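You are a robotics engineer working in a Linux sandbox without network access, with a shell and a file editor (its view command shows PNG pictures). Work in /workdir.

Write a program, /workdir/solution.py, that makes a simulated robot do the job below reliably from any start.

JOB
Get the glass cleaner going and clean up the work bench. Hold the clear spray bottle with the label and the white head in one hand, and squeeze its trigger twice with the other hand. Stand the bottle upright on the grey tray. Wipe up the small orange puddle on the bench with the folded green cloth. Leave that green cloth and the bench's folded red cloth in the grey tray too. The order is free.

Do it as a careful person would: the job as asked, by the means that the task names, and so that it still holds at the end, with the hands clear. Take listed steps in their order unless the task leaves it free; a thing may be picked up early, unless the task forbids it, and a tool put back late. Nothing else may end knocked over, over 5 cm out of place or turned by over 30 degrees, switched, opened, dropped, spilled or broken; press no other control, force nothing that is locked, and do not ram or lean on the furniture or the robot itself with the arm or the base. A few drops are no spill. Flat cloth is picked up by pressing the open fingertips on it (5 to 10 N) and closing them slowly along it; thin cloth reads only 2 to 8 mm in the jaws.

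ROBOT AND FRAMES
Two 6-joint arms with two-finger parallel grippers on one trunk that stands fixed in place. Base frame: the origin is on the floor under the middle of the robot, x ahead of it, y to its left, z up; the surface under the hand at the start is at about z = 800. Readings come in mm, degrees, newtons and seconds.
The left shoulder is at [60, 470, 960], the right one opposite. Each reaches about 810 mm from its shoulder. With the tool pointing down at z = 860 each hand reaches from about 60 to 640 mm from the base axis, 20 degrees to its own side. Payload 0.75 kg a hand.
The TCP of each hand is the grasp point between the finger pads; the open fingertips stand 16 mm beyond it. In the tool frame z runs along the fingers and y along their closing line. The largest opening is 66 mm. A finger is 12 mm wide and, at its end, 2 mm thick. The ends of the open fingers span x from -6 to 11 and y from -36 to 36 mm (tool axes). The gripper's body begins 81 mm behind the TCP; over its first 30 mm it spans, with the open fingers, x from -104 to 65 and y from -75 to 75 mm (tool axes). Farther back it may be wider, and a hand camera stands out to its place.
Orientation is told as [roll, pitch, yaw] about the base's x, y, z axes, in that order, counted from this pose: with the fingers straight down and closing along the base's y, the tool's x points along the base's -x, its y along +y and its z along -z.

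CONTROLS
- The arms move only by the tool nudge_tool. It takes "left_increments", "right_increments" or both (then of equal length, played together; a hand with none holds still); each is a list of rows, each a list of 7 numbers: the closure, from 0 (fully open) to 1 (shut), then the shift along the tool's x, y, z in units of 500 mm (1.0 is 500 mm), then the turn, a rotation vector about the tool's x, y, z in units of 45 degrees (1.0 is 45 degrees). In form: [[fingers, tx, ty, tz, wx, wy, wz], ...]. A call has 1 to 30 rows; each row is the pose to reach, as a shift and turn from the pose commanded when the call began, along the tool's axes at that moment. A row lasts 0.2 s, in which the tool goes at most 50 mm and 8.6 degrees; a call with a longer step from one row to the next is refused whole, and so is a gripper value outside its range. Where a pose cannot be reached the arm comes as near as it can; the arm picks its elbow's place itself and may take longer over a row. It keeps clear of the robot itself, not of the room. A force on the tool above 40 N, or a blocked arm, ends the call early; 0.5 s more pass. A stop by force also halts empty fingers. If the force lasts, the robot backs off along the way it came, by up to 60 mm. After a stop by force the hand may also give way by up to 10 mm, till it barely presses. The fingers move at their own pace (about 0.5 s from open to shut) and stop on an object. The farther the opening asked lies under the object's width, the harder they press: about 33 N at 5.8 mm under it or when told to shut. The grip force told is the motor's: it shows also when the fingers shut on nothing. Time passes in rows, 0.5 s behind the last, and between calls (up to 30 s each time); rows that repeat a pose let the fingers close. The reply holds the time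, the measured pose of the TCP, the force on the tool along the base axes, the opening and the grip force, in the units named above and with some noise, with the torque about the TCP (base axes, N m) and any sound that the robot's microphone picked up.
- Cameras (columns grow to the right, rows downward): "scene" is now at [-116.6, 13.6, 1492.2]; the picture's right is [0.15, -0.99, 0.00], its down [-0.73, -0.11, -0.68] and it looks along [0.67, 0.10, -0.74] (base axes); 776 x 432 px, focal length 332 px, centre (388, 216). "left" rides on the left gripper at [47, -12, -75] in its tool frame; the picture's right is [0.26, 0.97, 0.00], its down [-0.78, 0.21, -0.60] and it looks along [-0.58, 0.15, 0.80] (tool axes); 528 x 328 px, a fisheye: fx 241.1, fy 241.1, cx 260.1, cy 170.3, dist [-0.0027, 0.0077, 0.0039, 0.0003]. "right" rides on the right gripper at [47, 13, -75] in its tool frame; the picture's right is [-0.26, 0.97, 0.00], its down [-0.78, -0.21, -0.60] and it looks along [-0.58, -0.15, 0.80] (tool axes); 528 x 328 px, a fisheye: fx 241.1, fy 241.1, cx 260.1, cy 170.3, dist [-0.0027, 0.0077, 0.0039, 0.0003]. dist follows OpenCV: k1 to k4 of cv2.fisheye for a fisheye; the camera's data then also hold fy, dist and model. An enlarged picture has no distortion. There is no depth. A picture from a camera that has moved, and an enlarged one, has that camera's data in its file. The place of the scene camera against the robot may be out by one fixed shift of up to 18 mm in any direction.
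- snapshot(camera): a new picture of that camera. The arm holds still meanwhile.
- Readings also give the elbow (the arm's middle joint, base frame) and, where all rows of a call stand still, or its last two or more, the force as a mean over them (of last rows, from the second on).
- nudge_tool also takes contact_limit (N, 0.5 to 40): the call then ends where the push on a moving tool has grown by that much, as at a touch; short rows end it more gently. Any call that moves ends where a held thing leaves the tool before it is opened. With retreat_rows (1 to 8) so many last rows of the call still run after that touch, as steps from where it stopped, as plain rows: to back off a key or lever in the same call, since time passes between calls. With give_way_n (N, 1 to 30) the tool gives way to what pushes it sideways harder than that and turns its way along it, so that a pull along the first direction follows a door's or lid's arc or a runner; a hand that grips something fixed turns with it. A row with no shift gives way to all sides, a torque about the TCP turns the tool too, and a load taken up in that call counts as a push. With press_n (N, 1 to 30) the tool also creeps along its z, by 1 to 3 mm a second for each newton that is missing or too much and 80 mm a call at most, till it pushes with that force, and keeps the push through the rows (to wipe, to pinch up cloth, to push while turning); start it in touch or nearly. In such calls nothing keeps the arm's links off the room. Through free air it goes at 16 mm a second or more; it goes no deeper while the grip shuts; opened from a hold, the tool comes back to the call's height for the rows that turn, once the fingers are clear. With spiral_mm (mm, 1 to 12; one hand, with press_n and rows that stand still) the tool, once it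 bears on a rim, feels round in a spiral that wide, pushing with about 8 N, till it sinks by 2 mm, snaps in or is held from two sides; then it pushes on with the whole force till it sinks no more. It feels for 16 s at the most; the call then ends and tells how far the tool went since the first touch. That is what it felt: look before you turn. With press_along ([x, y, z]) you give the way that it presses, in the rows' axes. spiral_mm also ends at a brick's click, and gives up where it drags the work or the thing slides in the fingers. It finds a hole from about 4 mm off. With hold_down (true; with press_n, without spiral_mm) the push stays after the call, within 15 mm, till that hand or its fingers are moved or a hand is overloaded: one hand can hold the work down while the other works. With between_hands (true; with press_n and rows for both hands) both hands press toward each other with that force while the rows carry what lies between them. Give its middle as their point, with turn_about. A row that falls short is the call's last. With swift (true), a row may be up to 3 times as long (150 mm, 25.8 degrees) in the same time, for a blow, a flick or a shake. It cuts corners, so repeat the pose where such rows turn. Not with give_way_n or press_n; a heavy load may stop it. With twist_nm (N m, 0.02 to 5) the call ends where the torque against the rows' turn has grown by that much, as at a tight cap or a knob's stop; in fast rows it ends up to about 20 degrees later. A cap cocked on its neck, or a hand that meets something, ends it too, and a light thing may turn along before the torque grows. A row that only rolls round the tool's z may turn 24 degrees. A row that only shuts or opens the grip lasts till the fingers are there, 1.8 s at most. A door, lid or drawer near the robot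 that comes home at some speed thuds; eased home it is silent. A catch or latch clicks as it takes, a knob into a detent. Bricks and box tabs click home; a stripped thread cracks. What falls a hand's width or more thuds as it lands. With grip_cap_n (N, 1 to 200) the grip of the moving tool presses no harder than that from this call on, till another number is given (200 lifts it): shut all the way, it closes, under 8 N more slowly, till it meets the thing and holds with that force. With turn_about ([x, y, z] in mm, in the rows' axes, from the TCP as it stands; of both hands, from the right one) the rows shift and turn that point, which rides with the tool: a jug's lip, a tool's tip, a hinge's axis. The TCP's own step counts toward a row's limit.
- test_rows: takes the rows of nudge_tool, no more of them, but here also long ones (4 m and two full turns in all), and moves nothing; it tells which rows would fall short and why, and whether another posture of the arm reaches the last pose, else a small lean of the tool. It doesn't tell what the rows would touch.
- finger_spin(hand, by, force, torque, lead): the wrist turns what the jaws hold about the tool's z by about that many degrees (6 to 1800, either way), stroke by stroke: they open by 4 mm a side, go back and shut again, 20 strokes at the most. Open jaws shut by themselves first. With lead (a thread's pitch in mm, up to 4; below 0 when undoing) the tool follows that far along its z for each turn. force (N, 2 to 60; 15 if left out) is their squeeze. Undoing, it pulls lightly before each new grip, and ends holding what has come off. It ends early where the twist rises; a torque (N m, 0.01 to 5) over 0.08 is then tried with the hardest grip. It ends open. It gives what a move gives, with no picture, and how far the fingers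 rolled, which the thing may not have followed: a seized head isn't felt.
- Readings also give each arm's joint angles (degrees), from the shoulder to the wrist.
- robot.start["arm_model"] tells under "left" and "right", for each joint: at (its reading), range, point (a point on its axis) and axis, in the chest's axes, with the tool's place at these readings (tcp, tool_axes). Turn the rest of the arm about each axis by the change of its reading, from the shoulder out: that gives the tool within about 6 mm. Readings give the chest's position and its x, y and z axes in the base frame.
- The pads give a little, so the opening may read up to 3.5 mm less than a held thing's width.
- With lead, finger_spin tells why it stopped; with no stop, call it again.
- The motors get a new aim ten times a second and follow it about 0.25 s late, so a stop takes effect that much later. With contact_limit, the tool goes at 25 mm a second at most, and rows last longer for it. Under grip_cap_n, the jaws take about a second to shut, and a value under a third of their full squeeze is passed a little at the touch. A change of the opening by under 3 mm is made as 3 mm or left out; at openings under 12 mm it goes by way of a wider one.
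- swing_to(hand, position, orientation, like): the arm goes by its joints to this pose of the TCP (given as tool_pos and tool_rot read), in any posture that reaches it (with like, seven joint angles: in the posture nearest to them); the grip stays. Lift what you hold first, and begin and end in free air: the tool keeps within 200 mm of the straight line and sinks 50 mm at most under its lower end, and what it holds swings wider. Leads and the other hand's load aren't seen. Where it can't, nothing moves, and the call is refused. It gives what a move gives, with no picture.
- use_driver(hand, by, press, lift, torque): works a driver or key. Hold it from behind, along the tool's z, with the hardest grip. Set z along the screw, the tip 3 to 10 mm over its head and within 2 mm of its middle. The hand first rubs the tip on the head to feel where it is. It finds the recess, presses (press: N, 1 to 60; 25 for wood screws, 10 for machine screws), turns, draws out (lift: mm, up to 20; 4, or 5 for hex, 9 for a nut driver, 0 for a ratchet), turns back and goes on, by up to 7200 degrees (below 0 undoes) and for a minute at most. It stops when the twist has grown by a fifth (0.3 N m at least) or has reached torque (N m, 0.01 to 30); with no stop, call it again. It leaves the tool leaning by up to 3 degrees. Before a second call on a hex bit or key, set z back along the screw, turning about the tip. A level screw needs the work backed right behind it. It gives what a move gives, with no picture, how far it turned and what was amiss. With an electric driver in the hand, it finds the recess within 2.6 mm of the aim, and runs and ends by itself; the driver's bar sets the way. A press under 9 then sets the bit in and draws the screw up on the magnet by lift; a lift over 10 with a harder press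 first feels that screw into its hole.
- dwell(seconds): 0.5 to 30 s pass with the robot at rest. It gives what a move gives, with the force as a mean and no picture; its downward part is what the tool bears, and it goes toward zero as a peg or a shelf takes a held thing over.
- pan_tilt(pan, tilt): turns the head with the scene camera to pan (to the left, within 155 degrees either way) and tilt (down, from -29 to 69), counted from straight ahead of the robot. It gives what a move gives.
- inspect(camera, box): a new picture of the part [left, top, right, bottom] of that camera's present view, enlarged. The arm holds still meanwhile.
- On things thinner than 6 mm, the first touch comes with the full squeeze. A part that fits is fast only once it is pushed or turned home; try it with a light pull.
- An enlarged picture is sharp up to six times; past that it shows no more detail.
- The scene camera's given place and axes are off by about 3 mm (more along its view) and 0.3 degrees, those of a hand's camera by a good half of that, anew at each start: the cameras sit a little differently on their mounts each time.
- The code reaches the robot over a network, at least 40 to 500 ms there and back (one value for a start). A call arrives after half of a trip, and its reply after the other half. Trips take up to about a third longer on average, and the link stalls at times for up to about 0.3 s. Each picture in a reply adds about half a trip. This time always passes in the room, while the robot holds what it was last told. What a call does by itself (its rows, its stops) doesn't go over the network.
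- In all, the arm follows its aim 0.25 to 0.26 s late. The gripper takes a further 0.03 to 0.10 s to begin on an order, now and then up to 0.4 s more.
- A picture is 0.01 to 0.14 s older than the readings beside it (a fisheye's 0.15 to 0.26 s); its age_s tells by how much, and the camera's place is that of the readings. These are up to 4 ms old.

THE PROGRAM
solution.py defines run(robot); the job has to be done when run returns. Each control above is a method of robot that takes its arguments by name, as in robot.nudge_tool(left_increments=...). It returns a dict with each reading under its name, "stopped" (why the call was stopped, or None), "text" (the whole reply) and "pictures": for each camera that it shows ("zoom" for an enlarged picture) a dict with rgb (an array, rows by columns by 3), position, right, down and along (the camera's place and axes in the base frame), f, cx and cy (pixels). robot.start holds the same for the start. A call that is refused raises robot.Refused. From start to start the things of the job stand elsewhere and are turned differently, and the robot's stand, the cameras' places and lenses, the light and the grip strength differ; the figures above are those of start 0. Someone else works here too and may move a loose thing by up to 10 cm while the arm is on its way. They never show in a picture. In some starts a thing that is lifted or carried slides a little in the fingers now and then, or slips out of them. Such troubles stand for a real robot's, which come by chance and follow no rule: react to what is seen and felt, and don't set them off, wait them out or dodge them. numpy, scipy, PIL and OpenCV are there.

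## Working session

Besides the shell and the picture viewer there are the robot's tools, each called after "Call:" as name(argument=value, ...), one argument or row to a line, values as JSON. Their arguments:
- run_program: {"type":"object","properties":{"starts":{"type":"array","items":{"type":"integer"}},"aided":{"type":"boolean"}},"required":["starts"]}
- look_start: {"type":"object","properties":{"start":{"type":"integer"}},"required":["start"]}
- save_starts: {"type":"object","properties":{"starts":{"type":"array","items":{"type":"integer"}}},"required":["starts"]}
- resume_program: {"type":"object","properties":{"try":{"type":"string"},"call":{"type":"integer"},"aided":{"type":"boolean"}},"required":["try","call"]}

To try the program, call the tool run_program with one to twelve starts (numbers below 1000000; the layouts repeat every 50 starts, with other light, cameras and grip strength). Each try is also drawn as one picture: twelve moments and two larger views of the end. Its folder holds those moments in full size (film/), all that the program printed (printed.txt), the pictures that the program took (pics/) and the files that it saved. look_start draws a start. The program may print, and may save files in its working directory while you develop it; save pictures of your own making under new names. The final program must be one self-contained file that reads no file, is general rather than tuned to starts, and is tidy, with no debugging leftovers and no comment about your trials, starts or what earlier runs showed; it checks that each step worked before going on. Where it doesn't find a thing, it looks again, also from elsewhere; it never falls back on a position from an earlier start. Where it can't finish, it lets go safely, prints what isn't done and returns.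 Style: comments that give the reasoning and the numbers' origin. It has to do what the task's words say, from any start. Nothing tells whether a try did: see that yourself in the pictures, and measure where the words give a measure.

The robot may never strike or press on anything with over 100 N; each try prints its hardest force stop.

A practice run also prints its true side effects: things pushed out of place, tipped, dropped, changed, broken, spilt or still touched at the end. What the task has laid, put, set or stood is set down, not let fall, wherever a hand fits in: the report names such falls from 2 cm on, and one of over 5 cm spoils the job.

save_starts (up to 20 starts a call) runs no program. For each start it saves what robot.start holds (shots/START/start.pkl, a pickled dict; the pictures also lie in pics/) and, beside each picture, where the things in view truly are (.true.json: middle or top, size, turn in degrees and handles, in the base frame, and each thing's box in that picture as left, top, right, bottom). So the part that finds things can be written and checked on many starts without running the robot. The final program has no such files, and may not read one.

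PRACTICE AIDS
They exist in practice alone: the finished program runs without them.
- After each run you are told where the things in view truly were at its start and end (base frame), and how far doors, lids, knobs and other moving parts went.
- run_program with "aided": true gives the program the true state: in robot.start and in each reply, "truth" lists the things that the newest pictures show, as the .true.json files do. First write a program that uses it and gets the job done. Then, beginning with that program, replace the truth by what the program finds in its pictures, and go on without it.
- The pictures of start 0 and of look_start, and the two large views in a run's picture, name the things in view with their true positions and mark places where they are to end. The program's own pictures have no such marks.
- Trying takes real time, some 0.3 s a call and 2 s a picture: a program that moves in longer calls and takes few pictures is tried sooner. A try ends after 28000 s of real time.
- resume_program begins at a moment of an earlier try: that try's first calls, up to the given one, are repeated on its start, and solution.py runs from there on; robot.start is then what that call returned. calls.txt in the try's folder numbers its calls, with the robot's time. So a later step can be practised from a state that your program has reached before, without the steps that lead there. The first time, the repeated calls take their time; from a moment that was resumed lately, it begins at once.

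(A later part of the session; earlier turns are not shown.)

```bash
cd /workdir && cat src/p5_bench.py src/p6_plan.py
```

```text
# ------------------------------------------------------ the bench from above

# A map of all the bench that the hands can reach, x down its rows and y along its columns.
# The mirror and the shelf, which show other red and green cloths, lie outside it.
CELL = 2.0
GRID = np.stack(np.meshgrid(np.arange(130, 790, CELL), np.arange(-620, 620, CELL), [0.0],
                            indexing="ij"), -1)[:, :, 0]
NO_CELLS = np.zeros(GRID.shape[:2], bool)
CLOTH_LEVEL = BENCH + 9  # half a folded cloth's thickness
TRAY_RIM, TRAY_FLOOR = BENCH + 16, BENCH + 4
TRAY_HALF, TRAY_CORNER = np.array([127.5, 102.5]), 26.0


def on_map(layer, points, outside=0.0):
    """A map layer's values at points."""
    cells = (np.asarray(points, float)[..., :2] - GRID[0, 0, :2]) / CELL
    values = ndimage.map_coordinates(layer, cells.reshape(-1, 2).T, order=0, cval=outside)
    return values.reshape(cells.shape[:-1])


def distance_to(mask):
    """Each cell's distance from the mask, in mm."""
    return ndimage.distance_transform_edt(~mask) * CELL if mask.any() else np.full(mask.shape, 1e3)


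def largest_patch(mask, least_area):
    labels, count = ndimage.label(ndimage.binary_opening(mask))
    sizes = np.bincount(labels.ravel())[1:] * CELL**2
    return labels == 1 + sizes.argmax() if count and sizes.max() >= least_area else None


def edge_balls(mask, z=CLOTH_LEVEL):
    """A mask's outline as a string of balls."""
    lines = cv2.findContours(mask.astype(np.uint8), cv2.RETR_LIST, cv2.CHAIN_APPROX_NONE)[0]
    return np.array([(*GRID[row, column, :2], z, 4.0)
                     for line in lines for column, row in line[::5, 0]]).reshape(-1, 4)


def is_cloth(rgb, colour):
    """Both cloths are so saturated that no colour cast, nor the olive pad, comes near."""
    r, g, b = np.moveaxis(rgb.astype(np.float32), -1, 0)
    if colour == "green":
        return (g > 1.5 * r + 4) & (g > 1.35 * b + 4)
    return (r > 1.9 * g + 6) & (r > 1.9 * b + 6)


@dataclass
class Patch:
    """A flat thing on the map."""
    mask: np.ndarray

    @property
    def points(self):
        return GRID[self.mask]

    @property
    def middle(self):
        return self.points.mean(0)

    @property
    def area(self):
        return self.mask.sum() * CELL**2

    @property
    def long_side(self):
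        """The azimuth of the longer side of the rectangle round it."""
        _, size, angle = cv2.minAreaRect(self.points[:, :2].astype(np.float32))
        return angle if size[0] > size[1] else angle + 90


@dataclass
class Tray:
    middle: np.ndarray
    azimuth: float

    def inset(self, points):
        """How far inside the tray's outer edge points lie; negative outside it."""
        local = np.abs((points - self.middle) @ turn("z", self.azimuth))[..., :2]
        over = local - TRAY_HALF + TRAY_CORNER
        return TRAY_CORNER - np.linalg.norm(np.maximum(over, 0), axis=-1) - np.minimum(over.max(-1), 0)

    def corners(self):
        """Places in the corners that leave the bottle 12 mm to the floor's edge."""
        signs = np.array(list(itertools.product((-1, 1), (-1, 1))))
        return self.middle + (signs * (TRAY_HALF - 48)) @ turn("z", self.azimuth)[:, :2].T


class BenchView:
    """What a scene picture shows on the bench."""

    def __init__(self, camera):
        self.camera = camera
        level = cv2.GaussianBlur(camera.colours(GRID + BENCH * UP).astype(np.float32), (0, 0), 1)
        # The bare bench fills most of the view; colours are taken relative to it.
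        light = level.sum(2)
        self.bench_colour = np.median(level[light >= np.median(light[light > 0])], axis=0)
        self.tone = (level + 1) / self.bench_colour
        self.grey = self.tone.max(2) < 1.3 * self.tone.min(2)

    def cloth(self, colour, z=CLOTH_LEVEL):
        """All pieces of the cloth: the bottle or the other cloth may cut it in two."""
        mask = is_cloth(self.camera.colours(GRID + z * UP), colour)
        mask = ndimage.binary_opening(mask, iterations=2)
        whole = largest_patch(ndimage.binary_dilation(mask, iterations=15), 1)
        return Patch(mask & whole) if whole is not None and (mask & whole).sum() > 100 else None

    def shows_through(self, mask):
        """Whether the bright bench shows where something should be lying on it."""
        bright = self.grey & (self.tone.mean(2) > 0.75) & (distance_to(~mask) > 8)
        return bright.sum() * CELL**2 > 400

    def has_moved(self, cloth, colour):
        now = self.cloth(colour)
        beside = 0 if now is None else np.sum(now.mask & (distance_to(cloth.mask) > 8)) * CELL**2
        return beside > 400 or self.shows_through(cloth.mask)

    def orange(self, redness=1.17):
        """Orange cells. The puddle's red is 1.3 times its green, its green 1.5 times its blue."""
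        r, g, b = np.moveaxis(self.tone, -1, 0)
        near_red = ndimage.binary_dilation(r > 1.9 * g, iterations=3)
        return (r > redness * g) & (g > redness * b) & (g > 0.2) & ~near_red & self.top()

    def puddle(self):
        mask = largest_patch(self.orange(), 150)
        return None if mask is None else Patch(mask)

    def top(self):
        """The bench's top, with what lies on it."""
        bright = largest_patch(self.grey & (self.tone.mean(2) > 0.7), 1)
        hull = cv2.convexHull(cv2.findNonZero(bright.astype(np.uint8)))
        return cv2.fillConvexPoly(np.zeros(bright.shape, np.uint8), hull, 1) > 0

    def bare(self):
        """Where the top is bare. An arm's shadow leaves it 0.4 of its light."""
        return self.top() & ~ndimage.binary_opening(~self.grey | (self.tone.mean(2) < 0.3),
                                                    iterations=2)

    def tray(self, was=None):
        """The tray, as the outline of its size along which the picture darkens inward.

        Where it was a moment ago narrows the search, so that a part of it is enough.
        """
        rgb = self.camera.colours(GRID + TRAY_RIM * UP)
        light = np.log(cv2.GaussianBlur(rgb.mean(2), (0, 0), 1.2) + 10)
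        slope = np.dstack(np.gradient(light))
        slope /= np.sqrt((slope**2).sum(2, keepdims=True) + 0.1**2)
        hidden = is_cloth(rgb, "green") | is_cloth(rgb, "red") | ~rgb.any(2)
        slope[ndimage.binary_dilation(hidden, iterations=3)] = 0
        bright = (rgb / self.bench_colour).min(2) > 0.7
        half = int(170 / CELL)
        layers = np.pad(np.dstack([slope, -1.0 * bright]), ((half, half), (half, half), (0, 0)))
        square = GRID[:2 * half + 1, :2 * half + 1]
        possible = True if was is None else np.linalg.norm(GRID - was.middle, axis=2) < 125

        def matched(azimuth):
            inset = Tray(square[half, half], azimuth).inset(square)
            edge = np.dstack(np.gradient(-np.clip(inset, -CELL, CELL)))
            template = np.dstack([edge / np.linalg.norm(edge, axis=2).sum(), (inset > 6) / (inset > 6).sum()])
            scores = cv2.matchTemplate(np.float32(layers), np.float32(template), cv2.TM_CCORR)
            _, best, _, (column, row) = cv2.minMaxLoc(scores * possible)
            return best, azimuth, row, column

        azimuths = range(0, 180, 4) if was is None else range(was.azimuth - 36, was.azimuth + 37, 4)
        rough = max(map(matched, azimuths))[1]
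        score, azimuth, row, column = max(map(matched, range(rough - 2, rough + 3)))
        return Tray(GRID[row, column], azimuth) if score > (0.35 if was is None else 0.15) else None

    def white_spots(self, z, count=6):
        """Places on level z where something of the head's size is paler than its surroundings."""
        pale = np.log(self.camera.colours(GRID + z * UP).min(2).astype(np.float32) + 10)
        pale = cv2.GaussianBlur(pale, (0, 0), 3 / CELL)
        shape = cv2.getStructuringElement(cv2.MORPH_ELLIPSE, (int(70 / CELL),) * 2)
        # Dark things count as bench, else the gaps between them would stand out.
        ground = np.log(0.7 * self.bench_colour.min() + 10)
        lift = cv2.morphologyEx(np.maximum(pale, ground), cv2.MORPH_TOPHAT, shape)
        lift = cv2.GaussianBlur(lift, (0, 0), 6 / CELL)
        peaks = (lift == ndimage.maximum_filter(lift, int(70 / CELL))) & (lift > 0.03)
        return (GRID[peaks] + z * UP)[np.argsort(-lift[peaks])[:count]]

    def standing_bottle(self):
        """The likeliest upright bottle, to be confirmed in a close-up, or None."""
        found = [bottle_from_afar(self.camera, [Bottle.standing(at_height(spot, BENCH), nozzle)
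                                                for nozzle in range(0, 360, 15)], 30, keep=2)
                 for spot in self.white_spots(BENCH + 197)]
        return max(found, key=lambda bottle: bottle.match, default=None)


def cloth_offset(camera, cloth, colour):
    """How far from its place on the map a hand's camera sees the cloth.

    The fingers hide part of it, so the visible cloth and bench are matched to its whole shape.
    """
    rgb = camera.colours(GRID + CLOTH_LEVEL * UP)
    near = np.linalg.norm(GRID - at_height(camera.position, 0), axis=2) < 220
    seen = is_cloth(rgb, colour) & near
    bench = (rgb.min(2) > 0.5 * np.percentile(camera.rgb.min(2), 95)) & near & ~seen
    evidence = seen.astype(np.float32) - bench
    reach = int(130 / CELL)
    scores = cv2.matchTemplate(np.pad(evidence, reach), cloth.mask.astype(np.float32), cv2.TM_CCORR)
    if scores.max() < 0.25 * cloth.mask.sum():
        raise Failed(f"the hand does not see the {colour} cloth")
    # The middle of the best matches, as an error in height makes the shape too large or small.
    return np.r_[(np.argwhere(scores > 0.97 * scores.max()).mean(0) - reach) * CELL, 0.0]


# ------------------------------------------------------------------ planning

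# Distances to keep from things. Guided by its camera, a hand is within 10 mm of its aim.
AMPLE, TIGHT = 22.0, 6.0
NO_BALLS = np.zeros((0, 4))


def roomiest(options, what):
    """Of (room, option) pairs, the first option with ample room, or else the roomiest."""
    most, best = TIGHT, None
    for room, option in options:
        if room >= AMPLE:
            return option
        if room > most:
            most, best = room, option
    if best is None:
        raise Failed(f"there is no room or reach to {what}")
    return best


def shifted(balls, shift):
    return balls + np.r_[shift, 0.0]


def tips_at(place, z, axes):
    """The tool pose with the fingertips, 16 mm beyond the TCP, over place at height z."""
    return at_height(place, z) - 16 * axes[:, 2], axes


class Space:
    """The room that an arm, with a load of balls in its tool frame, has among obstacles."""

    def __init__(self, side, bend, obstacles, load=NO_BALLS):
        self.side, self.bend, self.obstacles, self.load = side, bend, obstacles, load

    def _gaps(self, poses):
        """The gaps along straight lines through poses; [-inf] if the arm cannot follow them."""
        if not all(reaches(self.side, *pose, self.bend) for pose in poses):
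            return [-np.inf]
        steps = poses[:1] + through(poses[0], poses[1:], 25.0)
        angles = [joint_angles(self.side, *step, self.bend) for step in steps]
        # Where the wrist is nearly straight, the forearm would have to whip round.
        if any(q is None or abs(q[4]) < 14 or abs(q[3]) > 140 for q in angles):
            return [-np.inf]
        return [gap(np.r_[arm_balls(self.side, position, axes),
                          np.c_[position + self.load[:, :3] @ axes.T, self.load[:, 3]]],
                    self.obstacles) for position, axes in steps]

    def room(self, *poses):
        return min(self._gaps(list(poses)))

    def routes(self, start, ends):
        """(room, waypoints) for the ways from start to each of ends, straight or by a detour."""
        for end in ends:
            most = self.room(end)
            if most <= TIGHT:
                continue
            steps = between(start, end, 25.0)
            sideways = np.cross(unit(end[0] - start[0]), UP)
            halfway, axes = steps[(len(steps) - 1) // 2]
            for detour in (0, 60, -60, 130, -130):
                waypoints = [(halfway + detour * sideways, axes), end] if detour else [end]
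                # The start is as tight as it is: the first steps need only lead out of it.
                gaps = np.array(self._gaps(between(start, waypoints[0], 25.0)[:1] + waypoints))
                gaps[:3] += np.clip(AMPLE - gaps[0], 0, AMPLE)
                yield min(gaps.min(), most), waypoints
                if gaps.min() >= most - 1:
                    break


def pinch_spot(cloth, tray):
    """The cloth's point nearest to its middle where the open fingers won't catch the tray's rim."""
    points = cloth.points
    on_rim = tray is not None and np.abs(tray.inset(points) - 4) < 45
    return points[np.argmin(np.linalg.norm(points - cloth.middle, axis=1) + 100 * on_rim)]


def plan_pinch(side, place, closing, obstacles):
    """Tool axes to pinch at place: steep, and closing as near to the azimuth closing as can be."""
    radial = bearing(place - SHOULDERS[side])
    wanted = radial + wrap(closing + 90 - radial, 180)
    choices = sorted(itertools.product(range(-90, 91, 10), range(90, 44, -5)),
                     key=lambda choice: 0.8 * abs(choice[0]) - choice[1])
    space = Space(side, 1, obstacles)
    return roomiest(((space.room(tips_at(place, BENCH - 10, axes), tips_at(place, CLOTH_CARRY, axes)), axes)
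                     for axes in (pointing(wanted + off, dip) for off, dip in choices)),
                    "pinch the cloth")


def strain(places, shoulder):
    """How awkward places are for an arm that holds the bottle: its elbow is half bent with the
    hand 600 mm out, and straight at 770."""
    reach = np.linalg.norm((places - shoulder)[..., :2], axis=-1)
    return np.abs(reach - 600) + 1000 * (reach > 770)


def standing_places(tray, cloths, shoulder):
    """Places for the bottle on the tray's bare floor: roomy ones first, then handy ones."""
    cells = GRID.reshape(-1, 3)
    # The floor is flat from 12 mm inside the tray's edge.
    room = np.minimum(tray.inset(cells) - 12, on_map(distance_to(cloths), cells)) - BOTTLE_RADIUS
    cost = strain(cells, shoulder) - 10 * np.minimum(room, 16)
    return cells[room > 3][np.argsort(cost[room > 3])]


class Layout:
    """How the three things share the tray, whose floor is 231 by 181 mm.

    The bottle gets a corner that a hand comes to at ease, without passing over the cloths. The
    green cloth (190 by 125 mm) lies along the side or across the end that is away from it,
    whichever takes less turning, since the hand's error turns along. It covers about half of the
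    red one (125 mm square), so that both lie on the floor and in sight.
    """
    # The cloths' middles along and across the tray, counted away from the bottle.
    ALONG = {"green": (22, 35, 0), "red": (25, -26, 0)}
    ACROSS = {"green": (50, 0, 0), "red": (-15, 27, 0)}

    def __init__(self, tray, green):
        nearest = [(min(tray.corners(), key=partial(apart, shoulder)), shoulder)
                   for shoulder in SHOULDERS.values()]
        self.to_bottle = min(nearest, key=lambda pair: strain(*pair))[0] - tray.middle
        self.across = green is not None and abs(wrap(green.long_side - tray.azimuth, 180)) > 45

    def bottle_place(self, tray):
        return min(tray.corners(), key=partial(apart, tray.middle + self.to_bottle))

    def cloth_places(self, tray, cloth, colour):
        """Pairs of a place for the cloth's middle and a turn, the best first."""
        axes = turn("z", tray.azimuth)
        away = np.sign((tray.middle - self.bottle_place(tray)) @ axes)
        place = tray.middle + axes @ (away * (self.ACROSS if self.across else self.ALONG)[colour])
        period = 180 if colour == "green" else 90
        least = wrap(tray.azimuth + 90 * self.across - cloth.long_side, period)
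        return itertools.product([place, *(place + rings((10, 0), (20, 0), (30, 0))[::3])],
                                 (least, least - np.copysign(period, least)))
```

```bash
cd /workdir && cat src/p7_cloth.py src/p8_hold.py
```

```text
# ---------------------------------------------------------- handling a cloth

# A fold of all four layers reads 12 to 16 mm in the green cloth and 9 mm in the red one.
# Lifted by fewer layers, a cloth falls open.
FULL_PINCH = {"green": 11.5, "red": 7.5}


class ClothHand:
    """A hand that takes up a cloth. offset leads from the map to that hand's readings."""

    def __init__(self, bench, arm, colour):
        self.bench, self.arm, self.colour = bench, arm, colour
        self.cloth = bench.cloths[colour]
        self.spot = pinch_spot(self.cloth, bench.tray)
        self.offset = np.zeros(3)
        self.edge = NO_BALLS

    def _above(self, height, closing):
        """The tool pose over the spot to pinch, which moves up to 45 mm nearer if it has to."""
        obstacles = shifted(self.bench.tall_things(), self.offset)
        for _ in range(4):
            place = self.spot + self.offset
            with suppress(Failed):
                return tips_at(place, height, plan_pinch(self.arm.side, place, closing, obstacles))
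            self.spot = self.spot + 15 * heading(bearing(SHOULDERS[self.arm.side] - place))
        raise Failed(f"the {self.arm.side} hand does not get at the {self.colour} cloth")

    def _space(self, obstacles):
        return Space(self.arm.side, 1, shifted(obstacles, self.offset), self.edge)

    def _level(self, place):
        """The present tool pose, shifted over a place on the map."""
        axes = self.arm.axes
        return at_height(tips_at(place + self.offset, 0, axes)[0], self.arm.position[2]), axes

    def _check_held(self):
        if self.arm.grip != SHUT or self.arm.width < ONE_LAYER:
            raise Failed(f"the {self.colour} cloth is not in the fingers")

    def can_pinch(self, closing):
        """Whether this hand gets at the cloth, even if it is 20 mm farther than on the map."""
        outward = heading(bearing(self.spot - SHOULDERS[self.arm.side]))
        with suppress(Failed):
            plan_pinch(self.arm.side, self.spot + 20 * outward, closing, self.bench.tall_things())
            return True
        return False

    def pinch(self, closing):
        """Come down on the cloth's middle and pinch up a fold, closing along that azimuth."""
        arm = self.arm
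        arm.travel(*self._above(CLOTH_CARRY + 10, closing), 1)
        for height in (BENCH + 75, BENCH + 45):
            if self.bench.glance().has_moved(self.cloth, self.colour):
                raise Failed(f"the {self.colour} cloth has been moved")
            self.offset = cloth_offset(arm.look(), self.cloth, self.colour)
            arm.move(*self._above(height, closing), speed=120)
        # Each new pinch presses harder, to get down to the lowest layer.
        for force in (8, 10, 13, 16):
            arm.touch_down(force)
            # Cloth that slides under the closing fingers may count as lost and end the call.
            with suppress(Failed):
                arm.press(force, rows=5, grip=SHUT)
                if arm.width >= FULL_PINCH[self.colour] or force == 16:
                    break
            arm.press(4, rows=3, grip=OPEN)
        self._check_held()
        self.edge = edge_balls(self.cloth.mask)[::2]
        self.edge[:, :3] = (self.edge[:, :3] + self.offset - arm.position) @ arm.axes
        self.edge[:, 1] *= 1 - 30 / np.ptp(self.edge[:, 1])  # the fold takes up 30 mm

    def _drag(self, poses, force=5):
        self.arm.press(force, [position for position, _ in poses])
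        self._check_held()

    def _drag_to(self, places, what, keep_off=NO_BALLS):
        """Slide the cloth to the first of places that is free and clear of keep_off."""
        space, beside = self._space(self.bench.all_things(self.cloth)), self._space(keep_off)
        ends = (pose for pose in map(self._level, places) if beside.room(pose) > TIGHT)
        self._drag(roomiest(space.routes(self.arm.pose, ends), what))

    def wipe(self):
        """Rub across the puddle until the scene camera sees none of it."""
        bench, middle = self.bench, self.bench.puddle.middle
        sight = np.linspace(at_height(middle, BENCH), bench.rig.overview.position, 25)
        around = sorted(middle + rings((150, 0), (180, 0)),
                        key=lambda place: apart(place, SHOULDERS[self.arm.side]) + 2 * apart(place, middle))
        for _ in range(3):
            bench.glance()
            self._drag_to([middle, *(middle + rings((15, 0), (30, 0))[::2])], "get to the puddle")
            # A star of strokes through the middle, each as long as there is room for.
            space = self._space(bench.all_things(self.cloth))
            star = [next((pose for pose in (self._level(middle + reach * heading(azimuth))
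                                            for reach in (65, 50, 35, 20))
                          if space.room(self.arm.pose, pose) > 15), self.arm.pose)
                    for azimuth in (90, 270, 45, 225, 0, 180, 315, 135, 270)]
            self._drag(2 * star, force=8)
            self._drag_to(around, "uncover the puddle", np.c_[sight, np.full(25, 45.0)])
            if not bench.puddle_shows():
                return
        raise Failed("some of the puddle is left")

    def slide_toward(self, other):
        """Slide the cloth to where the other arm can take it from straight above, or nearly."""
        cells = GRID[::5, ::5].reshape(-1, 3)
        here, shoulder = self.arm.position - self.offset, SHOULDERS[other.side]
        # With the tool pointing down an arm reaches 560 mm; the gripper is 85 mm wide a side.
        tall = self.bench.tall_things()
        places = sorted((cell for cell in cells if apart(cell, shoulder) < 700
                         and gap(np.array([[*cell[:2], BENCH + 120, 85.0]]), tall) > 40),
                        key=lambda cell: max(apart(cell, shoulder), 560) + 0.1 * apart(cell, here))
        self._drag_to(places, f"pass the {self.colour} cloth on")

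    def _route_to_tray(self, pinched):
        """Waypoints to above the best place in the tray; pinched: the tool's axes at the pinch."""
        bench = self.bench
        places = bench.layout.cloth_places(bench.tray, self.cloth, self.colour)
        off_middle = self.spot - self.cloth.middle
        # The slant of the pinch keeps the cloth level; a steeper tool is the second choice.
        azimuth = bearing(pinched[:, 1]) - 90
        dip = np.degrees(np.arcsin(np.clip(-pinched[2, 2], -1, 1)))
        ends = (tips_at(place + turn("z", angle) @ off_middle + self.offset,
                        CLOTH_CARRY + self.offset[2], pointing(azimuth + angle, steeper))
                for place, angle in places for steeper in (*np.arange(dip, 85, 10), 90))
        return roomiest(self._space(bench.tall_things()).routes(self.arm.pose, ends),
                        f"carry the {self.colour} cloth to the tray")

    def lay_in_tray(self):
        arm, (start, pinched) = self.arm, self.arm.pose
        self.offset[2] = start[2] - tips_at(start, CLOTH_LEVEL, pinched)[0][2]
        self.bench.glance()
        arm.move(start + (CLOTH_CARRY - CLOTH_LEVEL) * UP, speed=150)
        for _ in range(3):
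            self._check_held()
            tray = self.bench.tray
            route = self._route_to_tray(pinched)
            arm.follow(route, speed=180)
            self.bench.glance()
            if self.bench.tray is tray:
                break
        arm.move(route[-1][0] - 75 * UP, route[-1][1], speed=120)
        arm.touch_down(7)


# ------------------------------------------------------- handling the bottle

# The hand camera hangs under the fingers: a dip of 20 degrees keeps it 30 mm above the foot,
# and the bracket over the fingers 14 mm from the head.
HOLD_DIP = 20.0
# Between the back of the collar and the tip of the trigger, 49 mm apart, in the bottle's frame.
TRIGGER = np.array([10.8, 0.0, 162.5])
SQUEEZE_DIP = 15.0


def inward(arm):
    """The sign of the azimuths that lead from this arm toward the other one."""
    return 1 if arm.side == "right" else -1


def aimed_at(bottle, point, axes, distance):
    """The tool pose so far short of a point of the bottle, with axes given in its frame."""
    axes = bottle.axes @ axes
    return bottle.point(point) - distance * axes[:, 2], axes


def close_in(arm, bottle, point, axes, distances):
    """Bring the TCP to a point of the bottle in stages, guided by the hand's camera.

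    The hand is at the first of the distances. Returns the bottle as the hand last saw it.
    """
    # From behind or in front, the bottle's turn hardly shows; then the one given is kept.
    nozzle = bottle.nozzle if abs(axes[1, 2]) < 0.7 else None
    for stage, distance in enumerate(distances):
        for attempt in range(3):
            if stage or attempt:
                arm.move(*aimed_at(bottle, point, axes, distance), speed=60, within=3.5)
            camera = arm.look()
            seen = bottle_from_hand(camera, bottle, rough=distance > 90)
            if seen.match < SURE + 0.1 and distance > 30:
                seen = max(seen, bottle_from_hand(camera, seen, rough=True), key=lambda b: b.match)
            if seen.match < SURE - 0.05:
                raise Failed(f"the {arm.side} hand does not see the bottle")
            bottle = seen if nozzle is None else Bottle(seen.foot, seen.axes @ turn("z", nozzle - seen.nozzle))
            # The open fingers pass the bottle with 8 mm to spare on each side.
            miss = (bottle.point(point) - arm.position) @ arm.axes - [0, 0, distance]
            if distance > 50 or np.abs(miss).max() < 5:
                break
    return bottle


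def squeeze(arm, bottle):
    """Pinch collar and trigger together once. Returns whether the pump was worked."""
    start, sounds = arm.position, len(arm.rig.sounds)
    try:
        # The trigger gives 13 mm; the hand goes with it by half of that, so the collar stays put.
        arm.move(start - 6.5 * bottle.axes[:, 0], speed=10, grip=SHUT)
        arm.set_grip(SHUT)
        arm.move(start, speed=15, grip=OPEN)
    except Failed:
        arm.set_grip(OPEN)
    return any("click" in sound for sound in arm.rig.sounds[sounds:])


def holding_azimuths(arm, place):
    """Ways for the fingers to point at place: nearly along the arm, as a straight wrist
    cannot steer."""
    return bearing(place - SHOULDERS[arm.side]) + inward(arm) * np.array([25, 15, 40, -15, -30])


class BottleHand:
    """A hand that takes the bottle. Its readings carry on from where the bottle was last seen."""

    def __init__(self, bench, arm):
        self.bench, self.arm = bench, arm
        self.seen, self.seen_at = bench.bottle, arm.pose
        self.at_grip = self.label_pixel = None

    @property
    def holds(self):
        return self.arm.grip == SHUT and 33 < self.arm.width < 50  # the 47 mm body gives a little

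    @property
    def bottle(self):
        return self._bottle_at(*self.arm.pose)

    def _bottle_at(self, position, axes):
        axes = axes @ self.seen_at[1].T @ self.seen.axes
        return Bottle(self.seen.point(WAIST) + position - self.seen_at[0] - axes @ WAIST, axes)

    def _pose_for(self, bottle):
        return (self.seen_at[0] + bottle.point(WAIST) - self.seen.point(WAIST),
                bottle.axes @ self.seen.axes.T @ self.seen_at[1])

    def _carrying_pose(self, bottle):
        """The tool pose that has the bottle at this place, but upright and at carrying height."""
        foot = at_height(bottle.point(WAIST), BOTTLE_CARRY)
        return self._pose_for(Bottle.standing(foot, bottle.nozzle))

    def _sight(self, ground=None):
        """Find the held bottle in the scene picture, standing on the level ground or in the air.

        It may slide or tip in the fingers, but neither changes its distance ahead by much.
        """
        if not self.holds:
            raise Failed("the bottle is not in the fingers")
        guess = self.bottle
        if ground is not None:
            guess = guess.moved((ground - guess.foot[2]) * UP)
        camera = self.bench.rig.close_up(guess.foot - 20 * UP, 70, BOTTLE_HEIGHT + 20)
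        guesses = [guess.moved(spin=(lean, 0, yaw))
                   for lean in (0, -4, 4, -8, 8, -12, 12) for yaw in (0, -12, 12)]
        seen = bottle_from_afar(camera, guesses, 50, heading(0) if ground is None else UP, lean=5.0)
        self.seen, self.seen_at = seen if seen.match > SURE else guess, self.arm.pose

    def _hover(self):
        """See to it that the bottle hangs upright and at its carrying height."""
        for _ in range(3):
            self._sight()
            if abs(self.bottle.foot[2] - BOTTLE_CARRY) < 9 and self.bottle.tilt < 5:
                break
            self.arm.move(*self._carrying_pose(self.bottle), speed=60, within=4)

    def _carry(self, goals, what):
        """Carry the bottle to the first of the poses in goals that it can get to.

        Its height is checked every 100 mm: slid down, its foot would catch the tray's rim.
        """
        self._hover()
        arm, load, waist = self.arm, self.bottle.balls(), self.bottle.point(WAIST)
        load[:, :3] = (load[:, :3] - waist) @ arm.axes
        cloths = shifted(self.bench.cloth_heaps(), arm.position - waist)
        space = Space(arm.side, arm.bend, cloths, load)
        # Cloth is soft: any way that clears it counts as ample.
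        route = roomiest(((room + AMPLE - TIGHT, waypoints) for room, waypoints
                          in space.routes(arm.pose, map(self._pose_for, goals))), what)
        stations = [self._bottle_at(*pose) for pose in through(arm.pose, route, 100.0, 90.0)]
        for station in stations:
            arm.move(*self._carrying_pose(station), speed=90)
            self._hover()

    def can_take(self, azimuth):
        axes = pointing(azimuth - self.seen.nozzle, HOLD_DIP)
        space = Space(self.arm.side, -1, self.bench.cloth_heaps())
        # From in front, the bracket over the fingers would meet the nozzle.
        return (abs(wrap(azimuth - self.seen.nozzle)) < 140
                and space.room(*(aimed_at(self.seen, WAIST, axes, d) for d in (130, -25))) > 0)

    def take(self, azimuth):
        """Grip the standing bottle's waist, the fingers pointing toward azimuth, and lift it."""
        arm, bottle = self.arm, self.seen
        axes = pointing(azimuth - bottle.nozzle, HOLD_DIP)
        point = WAIST + 4 * axes[:, 2]  # well between the pads
        arm.travel(*aimed_at(bottle, point, axes, 130), -1)
        self.bench.glance()
        if self.bench.bottle is not bottle:
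            raise Failed("the bottle has been moved")
        close_in(arm, bottle, point, axes, (130, 75, 42, 0))
        arm.set_grip(SHUT, rows=4)
        self.seen_at, self.bench.bottle = arm.pose, None
        self._sight(bottle.foot[2])
        arm.move(arm.position + (BOTTLE_CARRY - bottle.foot[2]) * UP, speed=60)
        self.at_grip = arm.rig.picture(arm.side)
        self.label_pixel = self.at_grip.project(arm.position - (BOTTLE_RADIUS + 4) * arm.axes[:, 2])

    def check_grip(self):
        """The label must be within 10 mm (40 px) of where this hand's camera first saw it."""
        def label(camera, size):
            # Only the lettering counts, not the other hand's shadow on it.
            light = np.log(camera.rgb.mean(2, dtype=np.float32) + 10)
            letters = cv2.GaussianBlur(light, (0, 0), 2) - cv2.GaussianBlur(light, (0, 0), 8)
            return cv2.getRectSubPix(letters, (size, size), self.label_pixel.tolist())

        now = label(self.arm.rig.picture(self.arm.side), 150)
        likeness = cv2.matchTemplate(now, label(self.at_grip, 70), cv2.TM_CCOEFF_NORMED).max()
        if not self.holds or likeness < 0.7:
            raise Failed("the bottle has slid in the fingers")

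    def present(self, other):
        """Hold the bottle so that the other hand gets at the trigger from the robot's side.

        With the nozzle 65 degrees from straight ahead both wrists are at ease, and the spray
        goes over the bench, away from the robot. Returns that hand's axes in the bottle's frame.
        """
        axes = pointing(-90 * inward(self.arm), SQUEEZE_DIP)
        space = Space(other.side, -1, NO_BALLS)
        goals = (Bottle.standing(at_height(place, BOTTLE_CARRY), nozzle * inward(self.arm))
                 for place in np.linspace(self.bottle.foot, BETWEEN_ARMS, 8)
                 for nozzle in (65, 75, 55))
        self._carry((goal for goal in goals
                     if space.room(*(aimed_at(goal, TRIGGER, axes, d) for d in (130, -50))) > 0),
                    "bring both hands to the bottle")
        return axes

    def _goals(self, places):
        """The bottle over each of places, turned as suits the arm."""
        lead = self.bottle.nozzle - bearing(self.arm.axes[:, 2])
        return (Bottle.standing(at_height(place, BOTTLE_CARRY), azimuth + lead)
                for place in places for azimuth in holding_azimuths(self.arm, place))

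    def _lower(self, ground):
        arm = self.arm
        arm.move(arm.position - max(self.bottle.foot[2] - ground - 10, 3) * UP, speed=50)
        arm.touch_down(4)
        self._sight(ground)

    def stand_in_tray(self):
        """Stand the bottle on the tray's bare floor; it stays in the hand."""
        bench = self.bench

        def is_over(places, within):
            return np.linalg.norm(places - at_height(self.bottle.foot, 0), axis=1).min() < within

        for _ in range(4):
            bench.glance(self.bottle)
            tray = bench.tray
            places = standing_places(tray, bench.cloth_cells(), SHOULDERS[self.arm.side])
            self._carry(self._goals(places), "stand the bottle in the tray")
            bench.glance(self.bottle)
            if bench.tray is tray and is_over(places, 4):
                self._lower(TRAY_FLOOR)
                if is_over(places, 5) and self.bottle.tilt < 7:  # it would topple at about 20
                    return
                self.arm.move(self.arm.position + 30 * UP, speed=60)
        raise Failed("the bottle does not stand well in the tray")

    def stand_on_bench(self, turned=0.0):
        """Stand the bottle where both hands reach it, turned by as much of an angle as can be."""
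        places = self.bench.free_places(BETWEEN_ARMS)
        goals = (Bottle.standing(at_height(place, BOTTLE_CARRY), self.bottle.nozzle + angle)
                 for angle in np.linspace(turned, 0, 8) for place in places[:5])
        self._carry(itertools.chain(goals, self._goals(places)), "stand the bottle on the bench")
        self._lower(BENCH)
```

```bash
cd /workdir && cat src/p9_job.py
```

```text
# ------------------------------------------------------------------- the job

class Bench:
    """What is known of the things on the bench."""

    def __init__(self, rig):
        self.rig = rig
        self.view = self.tray = self.bottle = self.puddle = self.layout = None
        self.cloths = {"green": None, "red": None}
        self.stowed = {"green": False, "red": False}
        self.wiped = False

    def _wide_picture(self):
        return self.rig.close_up(np.array([560.0, 0.0, BENCH]), 440)

    def _find_bottle(self):
        rough = self.view.standing_bottle()
        if rough is None:
            return None
        in_tray = self.tray is not None and self.tray.inset(rough.foot) > 0
        foot = at_height(rough.foot, TRAY_FLOOR if in_tray else BENCH)
        camera = self.rig.close_up(foot, 70, BOTTLE_HEIGHT)
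        seen = bottle_from_afar(camera, [Bottle.standing(foot, a) for a in range(0, 360, 15)], 25)
        return Bottle.standing(seen.foot, seen.nozzle) if seen.match > SURE else None

    def _lies_well(self, colour):
        """Whether the cloth is in the tray and leaves room for the bottle.

        A laid cloth's edges stand some 25 mm high, and a corner may stick out over the rim.
        The bottle can stand 9 mm farther into its corner than planned.
        """
        outside = self.tray.inset(self.view.cloth(colour, BENCH + 25).points) < 0
        room = on_map(distance_to(self.cloths[colour].mask), self.bottle_place())
        return (outside.mean() < 0.5 and outside.sum() * CELL**2 < 1200
                and (self.bottle_in_tray() or room > 20))

    def survey(self):
        """Find everything anew; if something is missing, with the head turned other ways."""
        for pan, tilt in ((0, 50), (25, 42), (-25, 58), (5, 46)):
            self.rig.face(pan, tilt)
            self.view = view = BenchView(self._wide_picture())
            self.tray = view.tray(was=self.tray)
            self.cloths = {colour: view.cloth(colour) for colour in self.cloths}
            self.bottle = self._find_bottle()
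            puddle = view.puddle()
            # A puddle stays where it was first seen, also when the cloth comes to cover it.
            self.puddle, self.wiped = self.puddle or puddle, self.wiped and puddle is None
            if all((self.tray, self.bottle, self.puddle, *self.cloths.values())):
                break
        if self.tray and not (self.layout and any(self.stowed.values())):
            self.layout = Layout(self.tray, self.cloths["green"])
        # A cloth that has vanished under the other one is still where it was.
        self.stowed.update({colour: self._lies_well(colour)
                            for colour, cloth in self.cloths.items() if cloth and self.tray})

    def glance(self, held=None):
        """Look past the arms and a held bottle, and note if the tray or the bottle was moved."""
        camera = self._wide_picture()
        if self.bottle is not None:
            guesses = [self.bottle.moved(spin=(0, 0, angle)) for angle in range(-45, 46, 15)]
            seen = bottle_from_afar(camera, guesses, 120)
            if seen.match > SURE and apart(seen.foot, self.bottle.foot) > 15:
                self.bottle = Bottle.standing(seen.foot, seen.nozzle)
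        for arm in self.rig.arms:
            camera.black_out_balls(arm_balls(arm.side, *arm.pose) + [0, 0, 0, 15])
        camera.black_out_balls((held.balls() if held else self.tall_things()) + [0, 0, 0, 12])
        view = BenchView(camera)
        if self.tray is not None:
            # Half hidden, the tray may seem 30 mm off; less counts only if the bench shows.
            seen = view.tray(was=self.tray)
            if (view.shows_through(self.tray.inset(GRID) > 4)
                    or seen and apart(seen.middle, self.tray.middle) > 35):
                if seen is None:
                    raise Failed("the tray has been moved")
                self.tray = seen
        return view

    def puddle_shows(self):
        """Whether a close-up shows even a faint tint where the puddle was."""
        view = BenchView(self.rig.close_up(at_height(self.puddle.middle, BENCH), 90))
        return (view.orange(1.07) & (distance_to(self.puddle.mask) < 40)).sum() * CELL**2 > 30

    def cloth_cells(self):
        return np.any([NO_CELLS, *(cloth.mask for cloth in self.cloths.values() if cloth)], axis=0)

    def cloth_heaps(self):
        """The cloths in the tray, whose edges come up nearly to the carried bottle's foot."""
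        in_tray = self.tray is not None and self.tray.inset(GRID) > -20
        return edge_balls(self.cloth_cells() & in_tray, BENCH + 30)

    def tall_things(self):
        return NO_BALLS if self.bottle is None else self.bottle.balls()

    def _under_tray(self):
        return NO_CELLS if self.tray is None else self.tray.inset(GRID) > 0

    def all_things(self, cloth):
        """All that this cloth must not be slid into. It may go right up to the bench's edge."""
        own = cloth.mask | (self.puddle is not None and self.puddle.mask)
        top = self.view.top()
        brink = (distance_to(~top) < 8) & (distance_to(top) < AMPLE)
        free = self.view.bare() | brink | (distance_to(own) < 20)
        return np.r_[edge_balls(~free | self._under_tray()), self.tall_things()]

    def free_places(self, near):
        """Bare places on the bench with room for the bottle, the nearest first."""
        room = distance_to(~self.view.bare() | self._under_tray()) - BOTTLE_RADIUS
        return sorted(GRID[::8, ::8][room[::8, ::8] > 20], key=lambda cell: apart(cell, near))[:150]

    def bottle_in_tray(self):
        return bool(self.bottle and self.tray
                    and self.tray.inset(self.bottle.foot) > BOTTLE_RADIUS + 5)

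    def bottle_place(self):
        """Where the bottle stands in the tray, or is to stand."""
        return self.bottle.foot if self.bottle_in_tray() else self.layout.bottle_place(self.tray)


def need(**things):
    for name, thing in things.items():
        if thing is None:
            raise Failed(f"the {name} was not found")


class Job:
    """The steps of the job. Each begins with both arms parked and the bench just surveyed."""

    def __init__(self, robot):
        self.rig = Rig(robot)
        self.bench = Bench(self.rig)
        self.squeezes = 0

    def _arms_by_distance(self, place):
        return sorted(self.rig.arms, key=lambda arm: apart(place, SHOULDERS[arm.side]))

    def wipe(self):
        bench, cloth = self.bench, self.bench.cloths["green"]
        need(puddle=bench.puddle, cloth=cloth)
        arm, other = self._arms_by_distance((bench.puddle.middle + cloth.middle) / 2)
        hand = ClothHand(bench, arm, "green")
        hand.pinch(cloth.long_side)  # gathered along its length it covers a near square
        hand.wipe()
        bench.wiped = True
        if bench.tray and self._arms_by_distance(bench.tray.middle)[0] is other:
            hand.slide_toward(other)

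    def tidy_cloth(self, colour):
        """Lay the cloth in the tray, or first slide it to the arm on the tray's side."""
        bench, cloth = self.bench, self.bench.cloths[colour]
        need(tray=bench.tray, cloth=cloth)
        arm, other = self._arms_by_distance(bench.tray.middle)
        closing = cloth.long_side + 90  # a fold along its length keeps it from drooping
        hand = ClothHand(bench, arm, colour)
        if hand.can_pinch(closing):
            hand.pinch(closing)
            hand.lay_in_tray()
        else:
            hand = ClothHand(bench, other, colour)
            hand.pinch(closing)
            hand.slide_toward(arm)

    def _grips(self, options):
        """Those of the (arm, azimuth) options with which the bottle can be taken."""
        return [(arm, azimuth) for arm, azimuth in options
                if BottleHand(self.bench, arm).can_take(azimuth)]

    def _grips_to_carry(self, goal):
        """Grips from any side, first those of the arm that is better placed for the goal."""
        arms = sorted(self.rig.arms, key=lambda arm: strain(goal, SHOULDERS[arm.side]))
        return self._grips((arm, azimuth) for arm in arms
                           for azimuth in holding_azimuths(arm, self.bench.bottle.foot))

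    @contextmanager
    def _holding(self, grips):
        """Take the bottle with the first of grips; after a failure, stand it on the bench."""
        if not grips:
            raise Failed("no hand gets at the bottle")
        arm, azimuth = grips[0]
        hand = BottleHand(self.bench, arm)
        try:
            hand.take(azimuth)
            yield hand
        except Failed:
            if hand.holds:
                hand.stand_on_bench()
            raise

    def _squeeze_twice(self, hand, other):
        axes = hand.present(other)
        try:
            other.travel(*aimed_at(hand.bottle, TRIGGER, axes, 110), -1)
            hand.check_grip()
            seen = close_in(other, hand.bottle, TRIGGER, axes, (110, 62, 32))
            while self.squeezes < 2:
                seen = close_in(other, seen, TRIGGER, axes, (0,))
                hand.check_grip()
                if not squeeze(other, seen):
                    raise Failed("the trigger did not click")
                self.squeezes += 1
        finally:
            other.withdraw()

    def prime(self):
        """Squeeze the trigger and go on to the tray. The bottle has to be held from behind, to
        leave the trigger free; if it cannot be, it is first moved and turned."""
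        bottle = self.bench.bottle
        need(bottle=bottle)
        left, right = self.rig.arms
        arm, other = (right, left) if bottle.nozzle >= 0 else (left, right)
        grips = self._grips((arm, bottle.nozzle + inward(arm) * askew)
                            for askew in (5, -5, 15, -15, 25))
        if grips:
            with self._holding(grips) as hand:
                self._squeeze_twice(hand, other)
                need(tray=self.bench.tray)
                hand.stand_in_tray()
        else:
            with self._holding(self._grips_to_carry(bottle.foot)) as hand:
                hand.stand_on_bench(turned=wrap(75 * inward(arm) - bottle.nozzle))

    def tidy_bottle(self):
        need(bottle=self.bench.bottle, tray=self.bench.tray)
        with self._holding(self._grips_to_carry(self.bench.bottle_place())) as hand:
            hand.stand_in_tray()

    def open_steps(self):
        """What is still to do, in the order to do it. The thin red cloth goes in before the
        thick green one, and the bottle last, so that no cloth has to be laid beside it."""
        bench = self.bench
        steps = [("wiping up the puddle", bench.wiped, self.wipe),
                 *((f"laying the {colour} cloth in the tray", bench.stowed[colour],
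                    partial(self.tidy_cloth, colour)) for colour in ("red", "green")),
                 ("squeezing the trigger twice", self.squeezes == 2, self.prime),
                 ("standing the bottle in the tray", bench.bottle_in_tray(), self.tidy_bottle)]
        return {name: step for name, done, step in steps if not done}

    def clear_and_survey(self):
        for arm in self.rig.arms:
            # A stop on the way out, as when a cloth drops from the opening fingers, is no
            # reason to give up; the third one is.
            for _ in range(2):
                with suppress(Failed):
                    arm.withdraw()
            arm.withdraw()
        self.bench.survey()

    def work(self):
        """Do the first open step until the survey shows it done, six times at most, and so on."""
        attempts = Counter()
        while True:
            self.clear_and_survey()
            steps = self.open_steps()
            name = next((name for name in steps if attempts[name] < 6), None)
            if name is None:
                return
            attempts[name] += 1
            try:
                steps[name]()
            except Exception as failure:  # whatever it was, the hands must set down and let go
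                print(f"{name}: {failure}")


def run(robot):
    job = Job(robot)
    try:
        job.work()
    except Failed as failure:
        print(f"Not done: clearing the hands and checking the bench ({failure})")
    left = job.open_steps()
    print("Not done: " + ", ".join(left) if left else "All steps are done.")
```

```bash
cd /workdir && cat dev/harness.py dev/trace.py dev/scramble_b.py dev/layouts.py dev/nl.py dev/only_bottle.py dev/ed.py dev/brief.sh dev/ends.py; awk 'length>100 {print FILENAME":"FNR": "length}' src/*.py; ls runs | tail -20
```

```text
import time as _time, pickle as _pickle
np.set_printoptions(suppress=True,precision=1,linewidth=200)
class Logged:
    def __init__(s,robot):
        s._r=robot; s.start=robot.start; s.Refused=robot.Refused; s.log=[]; s.f=open('dev.txt','w'); s.t0=_time.time(); s.truth=robot.start.get('truth',[])
    def say(s,*a):
        print(*a,file=s.f,flush=True)
    def true(s,name,near=None):
        T=[t for t in s.truth if t['name']==name]
        if near is not None: T.sort(key=lambda t:apart(t['centre'],near))
        return T[0] if T else None
    def __getattr__(s,name):
        def f(**k):
            t=_time.time()
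            try: r=getattr(s._r,name)(**k)
            except s.Refused as e:
                s.say('  REFUSED',name,e); s.log.append((len(s.log)+1,name,k,{})); raise
            d={a:b for a,b in r.items() if a not in('pictures','text')}; d['real']=_time.time()-t
            s.truth=r.get('truth',s.truth)
            s.log.append((len(s.log)+1,name,k,d)); _pickle.dump(s.log,open('log.pkl','wb'))
            extra={a:b for a,b in r.items() if a not in s.start and not any(w in a for w in ('allow','taken','times;','mean force','stopped in','stops so'))}
            if r.get('heard'): extra['heard']=r['heard']
            o=f"  #{len(s.log)} {name[:7]} {k.get('camera','')} t{r.get('time_s','')} r{d['real']:.0f}"
            for h in ('left','right'):
                if h+'_increments' in k or k.get('hand')==h:
                    o+=f" {h[0].upper()}{len(k.get(h+'_increments',[]))}{'p' if 'press_n' in k else ''} {r[h+'_tool_pos']} {[round(v) for v in r[h+'_tool_rot']]} F{[round(v) for v in r[h+'_ft_force']]} w{r[h+'_width']}"
            s.say(o,r['stopped'] or '',extra or '')
            return r
        return f

# ---- tracing (dev only)
_L=None;_fits=[]
def _wrapf(name,fmt):
    f=globals()[name]
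    def g(*a,**k):
        t=_time.time();r=f(*a,**k);_L.say(f'    {name} {fmt(r,a,k)} ({_time.time()-t:.1f}s)');return r
    globals()[name]=g
def _tb():
    x=_L.true('labelled spray bottle');y=_L.true('labelled spray trigger')
    return f" TRUE {x['centre']} {x['yaw']+180} t{x['tilt']} {y and y['now']}" if x else ''
def _fb(r,a,k):
    _fits.append((len(_L.log),dict(a[0].__dict__,rgb=cv2.imencode('.png',a[0].rgb)[1]),[g.__dict__ for g in (a[1] if isinstance(a[1],list) else [a[1]])],a[2:],k,r.__dict__))
    return f'{r.foot} {r.nozzle:.0f} t{r.tilt:.1f} m{r.match:.2f}'+_tb()
def _wrapm(cls,name):
    f=getattr(cls,name)
    def g(*a,**k):
        _L.say(f'> {cls.__name__}.{name}',*[x for x in a[1:] if isinstance(x,(str,int,float))])
        try: return f(*a,**k)
        except Exception as e: _L.say(f'! {name}: {e}', '' if isinstance(e,Failed) else __import__('traceback').format_exc());raise
    setattr(cls,name,g)
_wrapf('bottle_from_hand',_fb);_wrapf('cloth_offset',lambda r,a,k:r);_wrapf('squeeze',lambda r,a,k:r)
_afar=bottle_from_afar
def bottle_from_afar(*a,**k):
    r=_afar(*a,**k)
    if k.get('keep')!=2: _L.say('    afar',_fb(r,a,k))
    return r
for _c in (Job,ClothHand,BottleHand):
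    for _n in list(vars(_c)):
        if callable(vars(_c)[_n]) and not _n.startswith('_') and _n not in('open_steps','can_take','can_pinch'): _wrapm(_c,_n)
_sv=Bench.survey
def _survey(b):
    _sv(b);_L.say('  SURVEY tray',b.tray and (b.tray.middle[:2],b.tray.azimuth),'bottle',b.bottle and (b.bottle.foot,round(b.bottle.nozzle)),*[(c,p and (p.middle[:2],int(p.area),round(p.long_side),b.tray and round(float(np.mean(b.tray.inset(b.view.cloth(c,BENCH+25).points)>0)),2))) for c,p in b.cloths.items()],'wiped',b.wiped,b.stowed)
Bench.survey=_survey
_gl=Bench.glance
def _glance(b,*a):
    t=b.tray;v=_gl(b,*a)
    if b.tray is not t: _L.say('  TRAY MOVED',b.tray,_L.true('tray'))
    return v
Bench.glance=_glance
_mt=cv2.matchTemplate
def _mt2(a,b,m):
    r=_mt(a,b,m)
    if m==cv2.TM_CCOEFF_NORMED: _L.say('    label',round(float(r.max()),2),cv2.minMaxLoc(r)[3])
    return r
cv2.matchTemplate=_mt2
_rt=ClothHand._route_to_tray
def _rt2(h,p):
    r=_rt(h,p);e=r[-1];_L.say('    LAY',h.colour,(e[0]+16*e[1][:,2]-h.offset)[:2],'long',round((h.cloth.long_side+bearing(e[1][:,1])-bearing(p[:,1]))%180));return r
ClothHand._route_to_tray=_rt2
_run=run
def run(robot):
    global _L
    _L=Logged(robot)
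    try: _run(_L)
    finally: _pickle.dump(_fits,open('fits.pkl','wb'));print('real',round(_time.time()-_L.t0))

_work=Job.work
def _shift(job,side,place,turned):
    global BETWEEN_ARMS
    keep=BETWEEN_ARMS;BETWEEN_ARMS=np.array([*place,800.])
    arm=[a for a in job.rig.arms if a.side==side][0]
    try:
        with job._holding(job._grips((arm,a) for a in holding_azimuths(arm,job.bench.bottle.foot))) as h: h.stand_on_bench(turned)
    except Failed as e: print('scramble',e)
    BETWEEN_ARMS=keep;job.clear_and_survey()
def _once(cls,name,before):
    f=getattr(cls,name)
    def g(s,*a,**k):
        setattr(cls,name,f);before(s);return f(s,*a,**k)
    setattr(cls,name,g)
def _w(job):
    job.clear_and_survey();k=_layout()
    if k==0: _shift(job,'right',(470,-40),-90)
    if k==2: _shift(job,'left',(590,40),60)
    if k==3: _shift(job,'left',(480,100),-90);_shift(job,'left',(480,100),-90)
    if k==4: _shift(job,'left',(460,20),90);_shift(job,'left',(460,20),40)
    if k==5: _once(Job,'prime',lambda j:setattr(j.bench,'bottle',j.bench.bottle.moved([-50,-70,0],(0,0,-20))))
    if k==7: _once(BottleHand,'stand_in_tray',lambda h:setattr(h.bench,'tray',Tray(h.bench.tray.middle+[50,-70,0],h.bench.tray.azimuth+15)))
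    if k==19:
        global strain
        job.squeezes=2;st=strain
        strain=lambda p,s:st(p,s)+2000*(s[1]<0)
    print('scrambled',k,_tb());_L.say('==== SCRAMBLED',k)
    _work(job)
Job.work=_w
_LAY={(367, 265): 0, (347, 148): 1, (358, 259): 2, (334, 257): 3, (338, 163): 4, (375, 148): 5, (308, 243): 6, (373, 246): 7, (333, 165): 8, (314, 283): 9, (343, 224): 10, (333, 119): 11, (376, 151): 12, (341, 151): 13, (327, 119): 14, (372, 264): 15, (341, 240): 16, (327, 256): 17, (345, 184): 18, (368, 312): 19}
def _layout(): return _LAY.get(tuple(int(v) for v in _L.true("tray")["centre"][:2]))

_os=Job.open_steps
Job.open_steps=lambda s:{k:v for k,v in _os(s).items() if 'cloth' not in k and 'puddle' not in k}
def sub(p,a,b,n=1):
    p='/workdir/src/'+[f for f in __import__('os').listdir('/workdir/src') if f.startswith(p)][0]
    s=open(p).read();assert a in s,(p,a);open(p,'w').write(s.replace(a,b) if n==0 else s.replace(a,b,n))
def cut(p,a,b,new):
    p='/workdir/src/'+[f for f in __import__('os').listdir('/workdir/src') if f.startswith(p)][0]
    s=open(p).read();i=s.index(a);j=s.index(b,i) if b else len(s);open(p,'w').write(s[:i]+new+s[j:])
#!/bin/sh
for d in "$@"; do echo == $d; grep -h "SURVEY\|LAY\|^!\|label\|TRAY\|^> Job.[^c]\| N " $d/dev.txt | sed 's/np.float64//g; s/np\.//g; s/array//g; s/[][(),'"'"']//g; s/\.[0-9]* / /g; s/  */ /g' | uniq | cut -c1-175; done
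import sys,glob,pickle; sys.path.insert(0,'dev')
from cur import *
from u import *
from mont import mont
ims=[];lab=[]
for d in sys.argv[1:]:
    Z=[Camera(load(f)) for f in sorted(glob.glob(d+'/pics/*zoom.png'))[-4:]]
    c=[z for z in Z if z.focal<900][-1]
    T=BenchView(c).tray();m=T.middle if T else np.array([340,200,0.])
    v=c.facing(at_height(m+[20,-130,0],830),0.85,(520,300));ims.append(v.rgb[:,:,::-1].copy());lab.append(d[5:])
mont(ims,'tmp/a.png',3 if len(ims)>4 else 2,1,lab)
src/p1_geom.py:121: 101
src/p1_geom.py:137: 101
src/p4_bottle.py:123: 101
src/p4_bottle.py:173: 104
src/p4_bottle.py:217: 112
src/p5_bench.py:81: 103
src/p5_bench.py:159: 110
src/p6_plan.py:86: 108
src/p7_cloth.py:87: 108
src/p8_hold.py:40: 111
010_start62
010_start66
010_start67
010_start68
010_start69
011_start52
011_start59
011_start60
011_start62
011_start63
011_start64
011_start66
011_start69
012_start100
012_start102
012_start103
012_start104
012_start105
012_start107
012_start119
```

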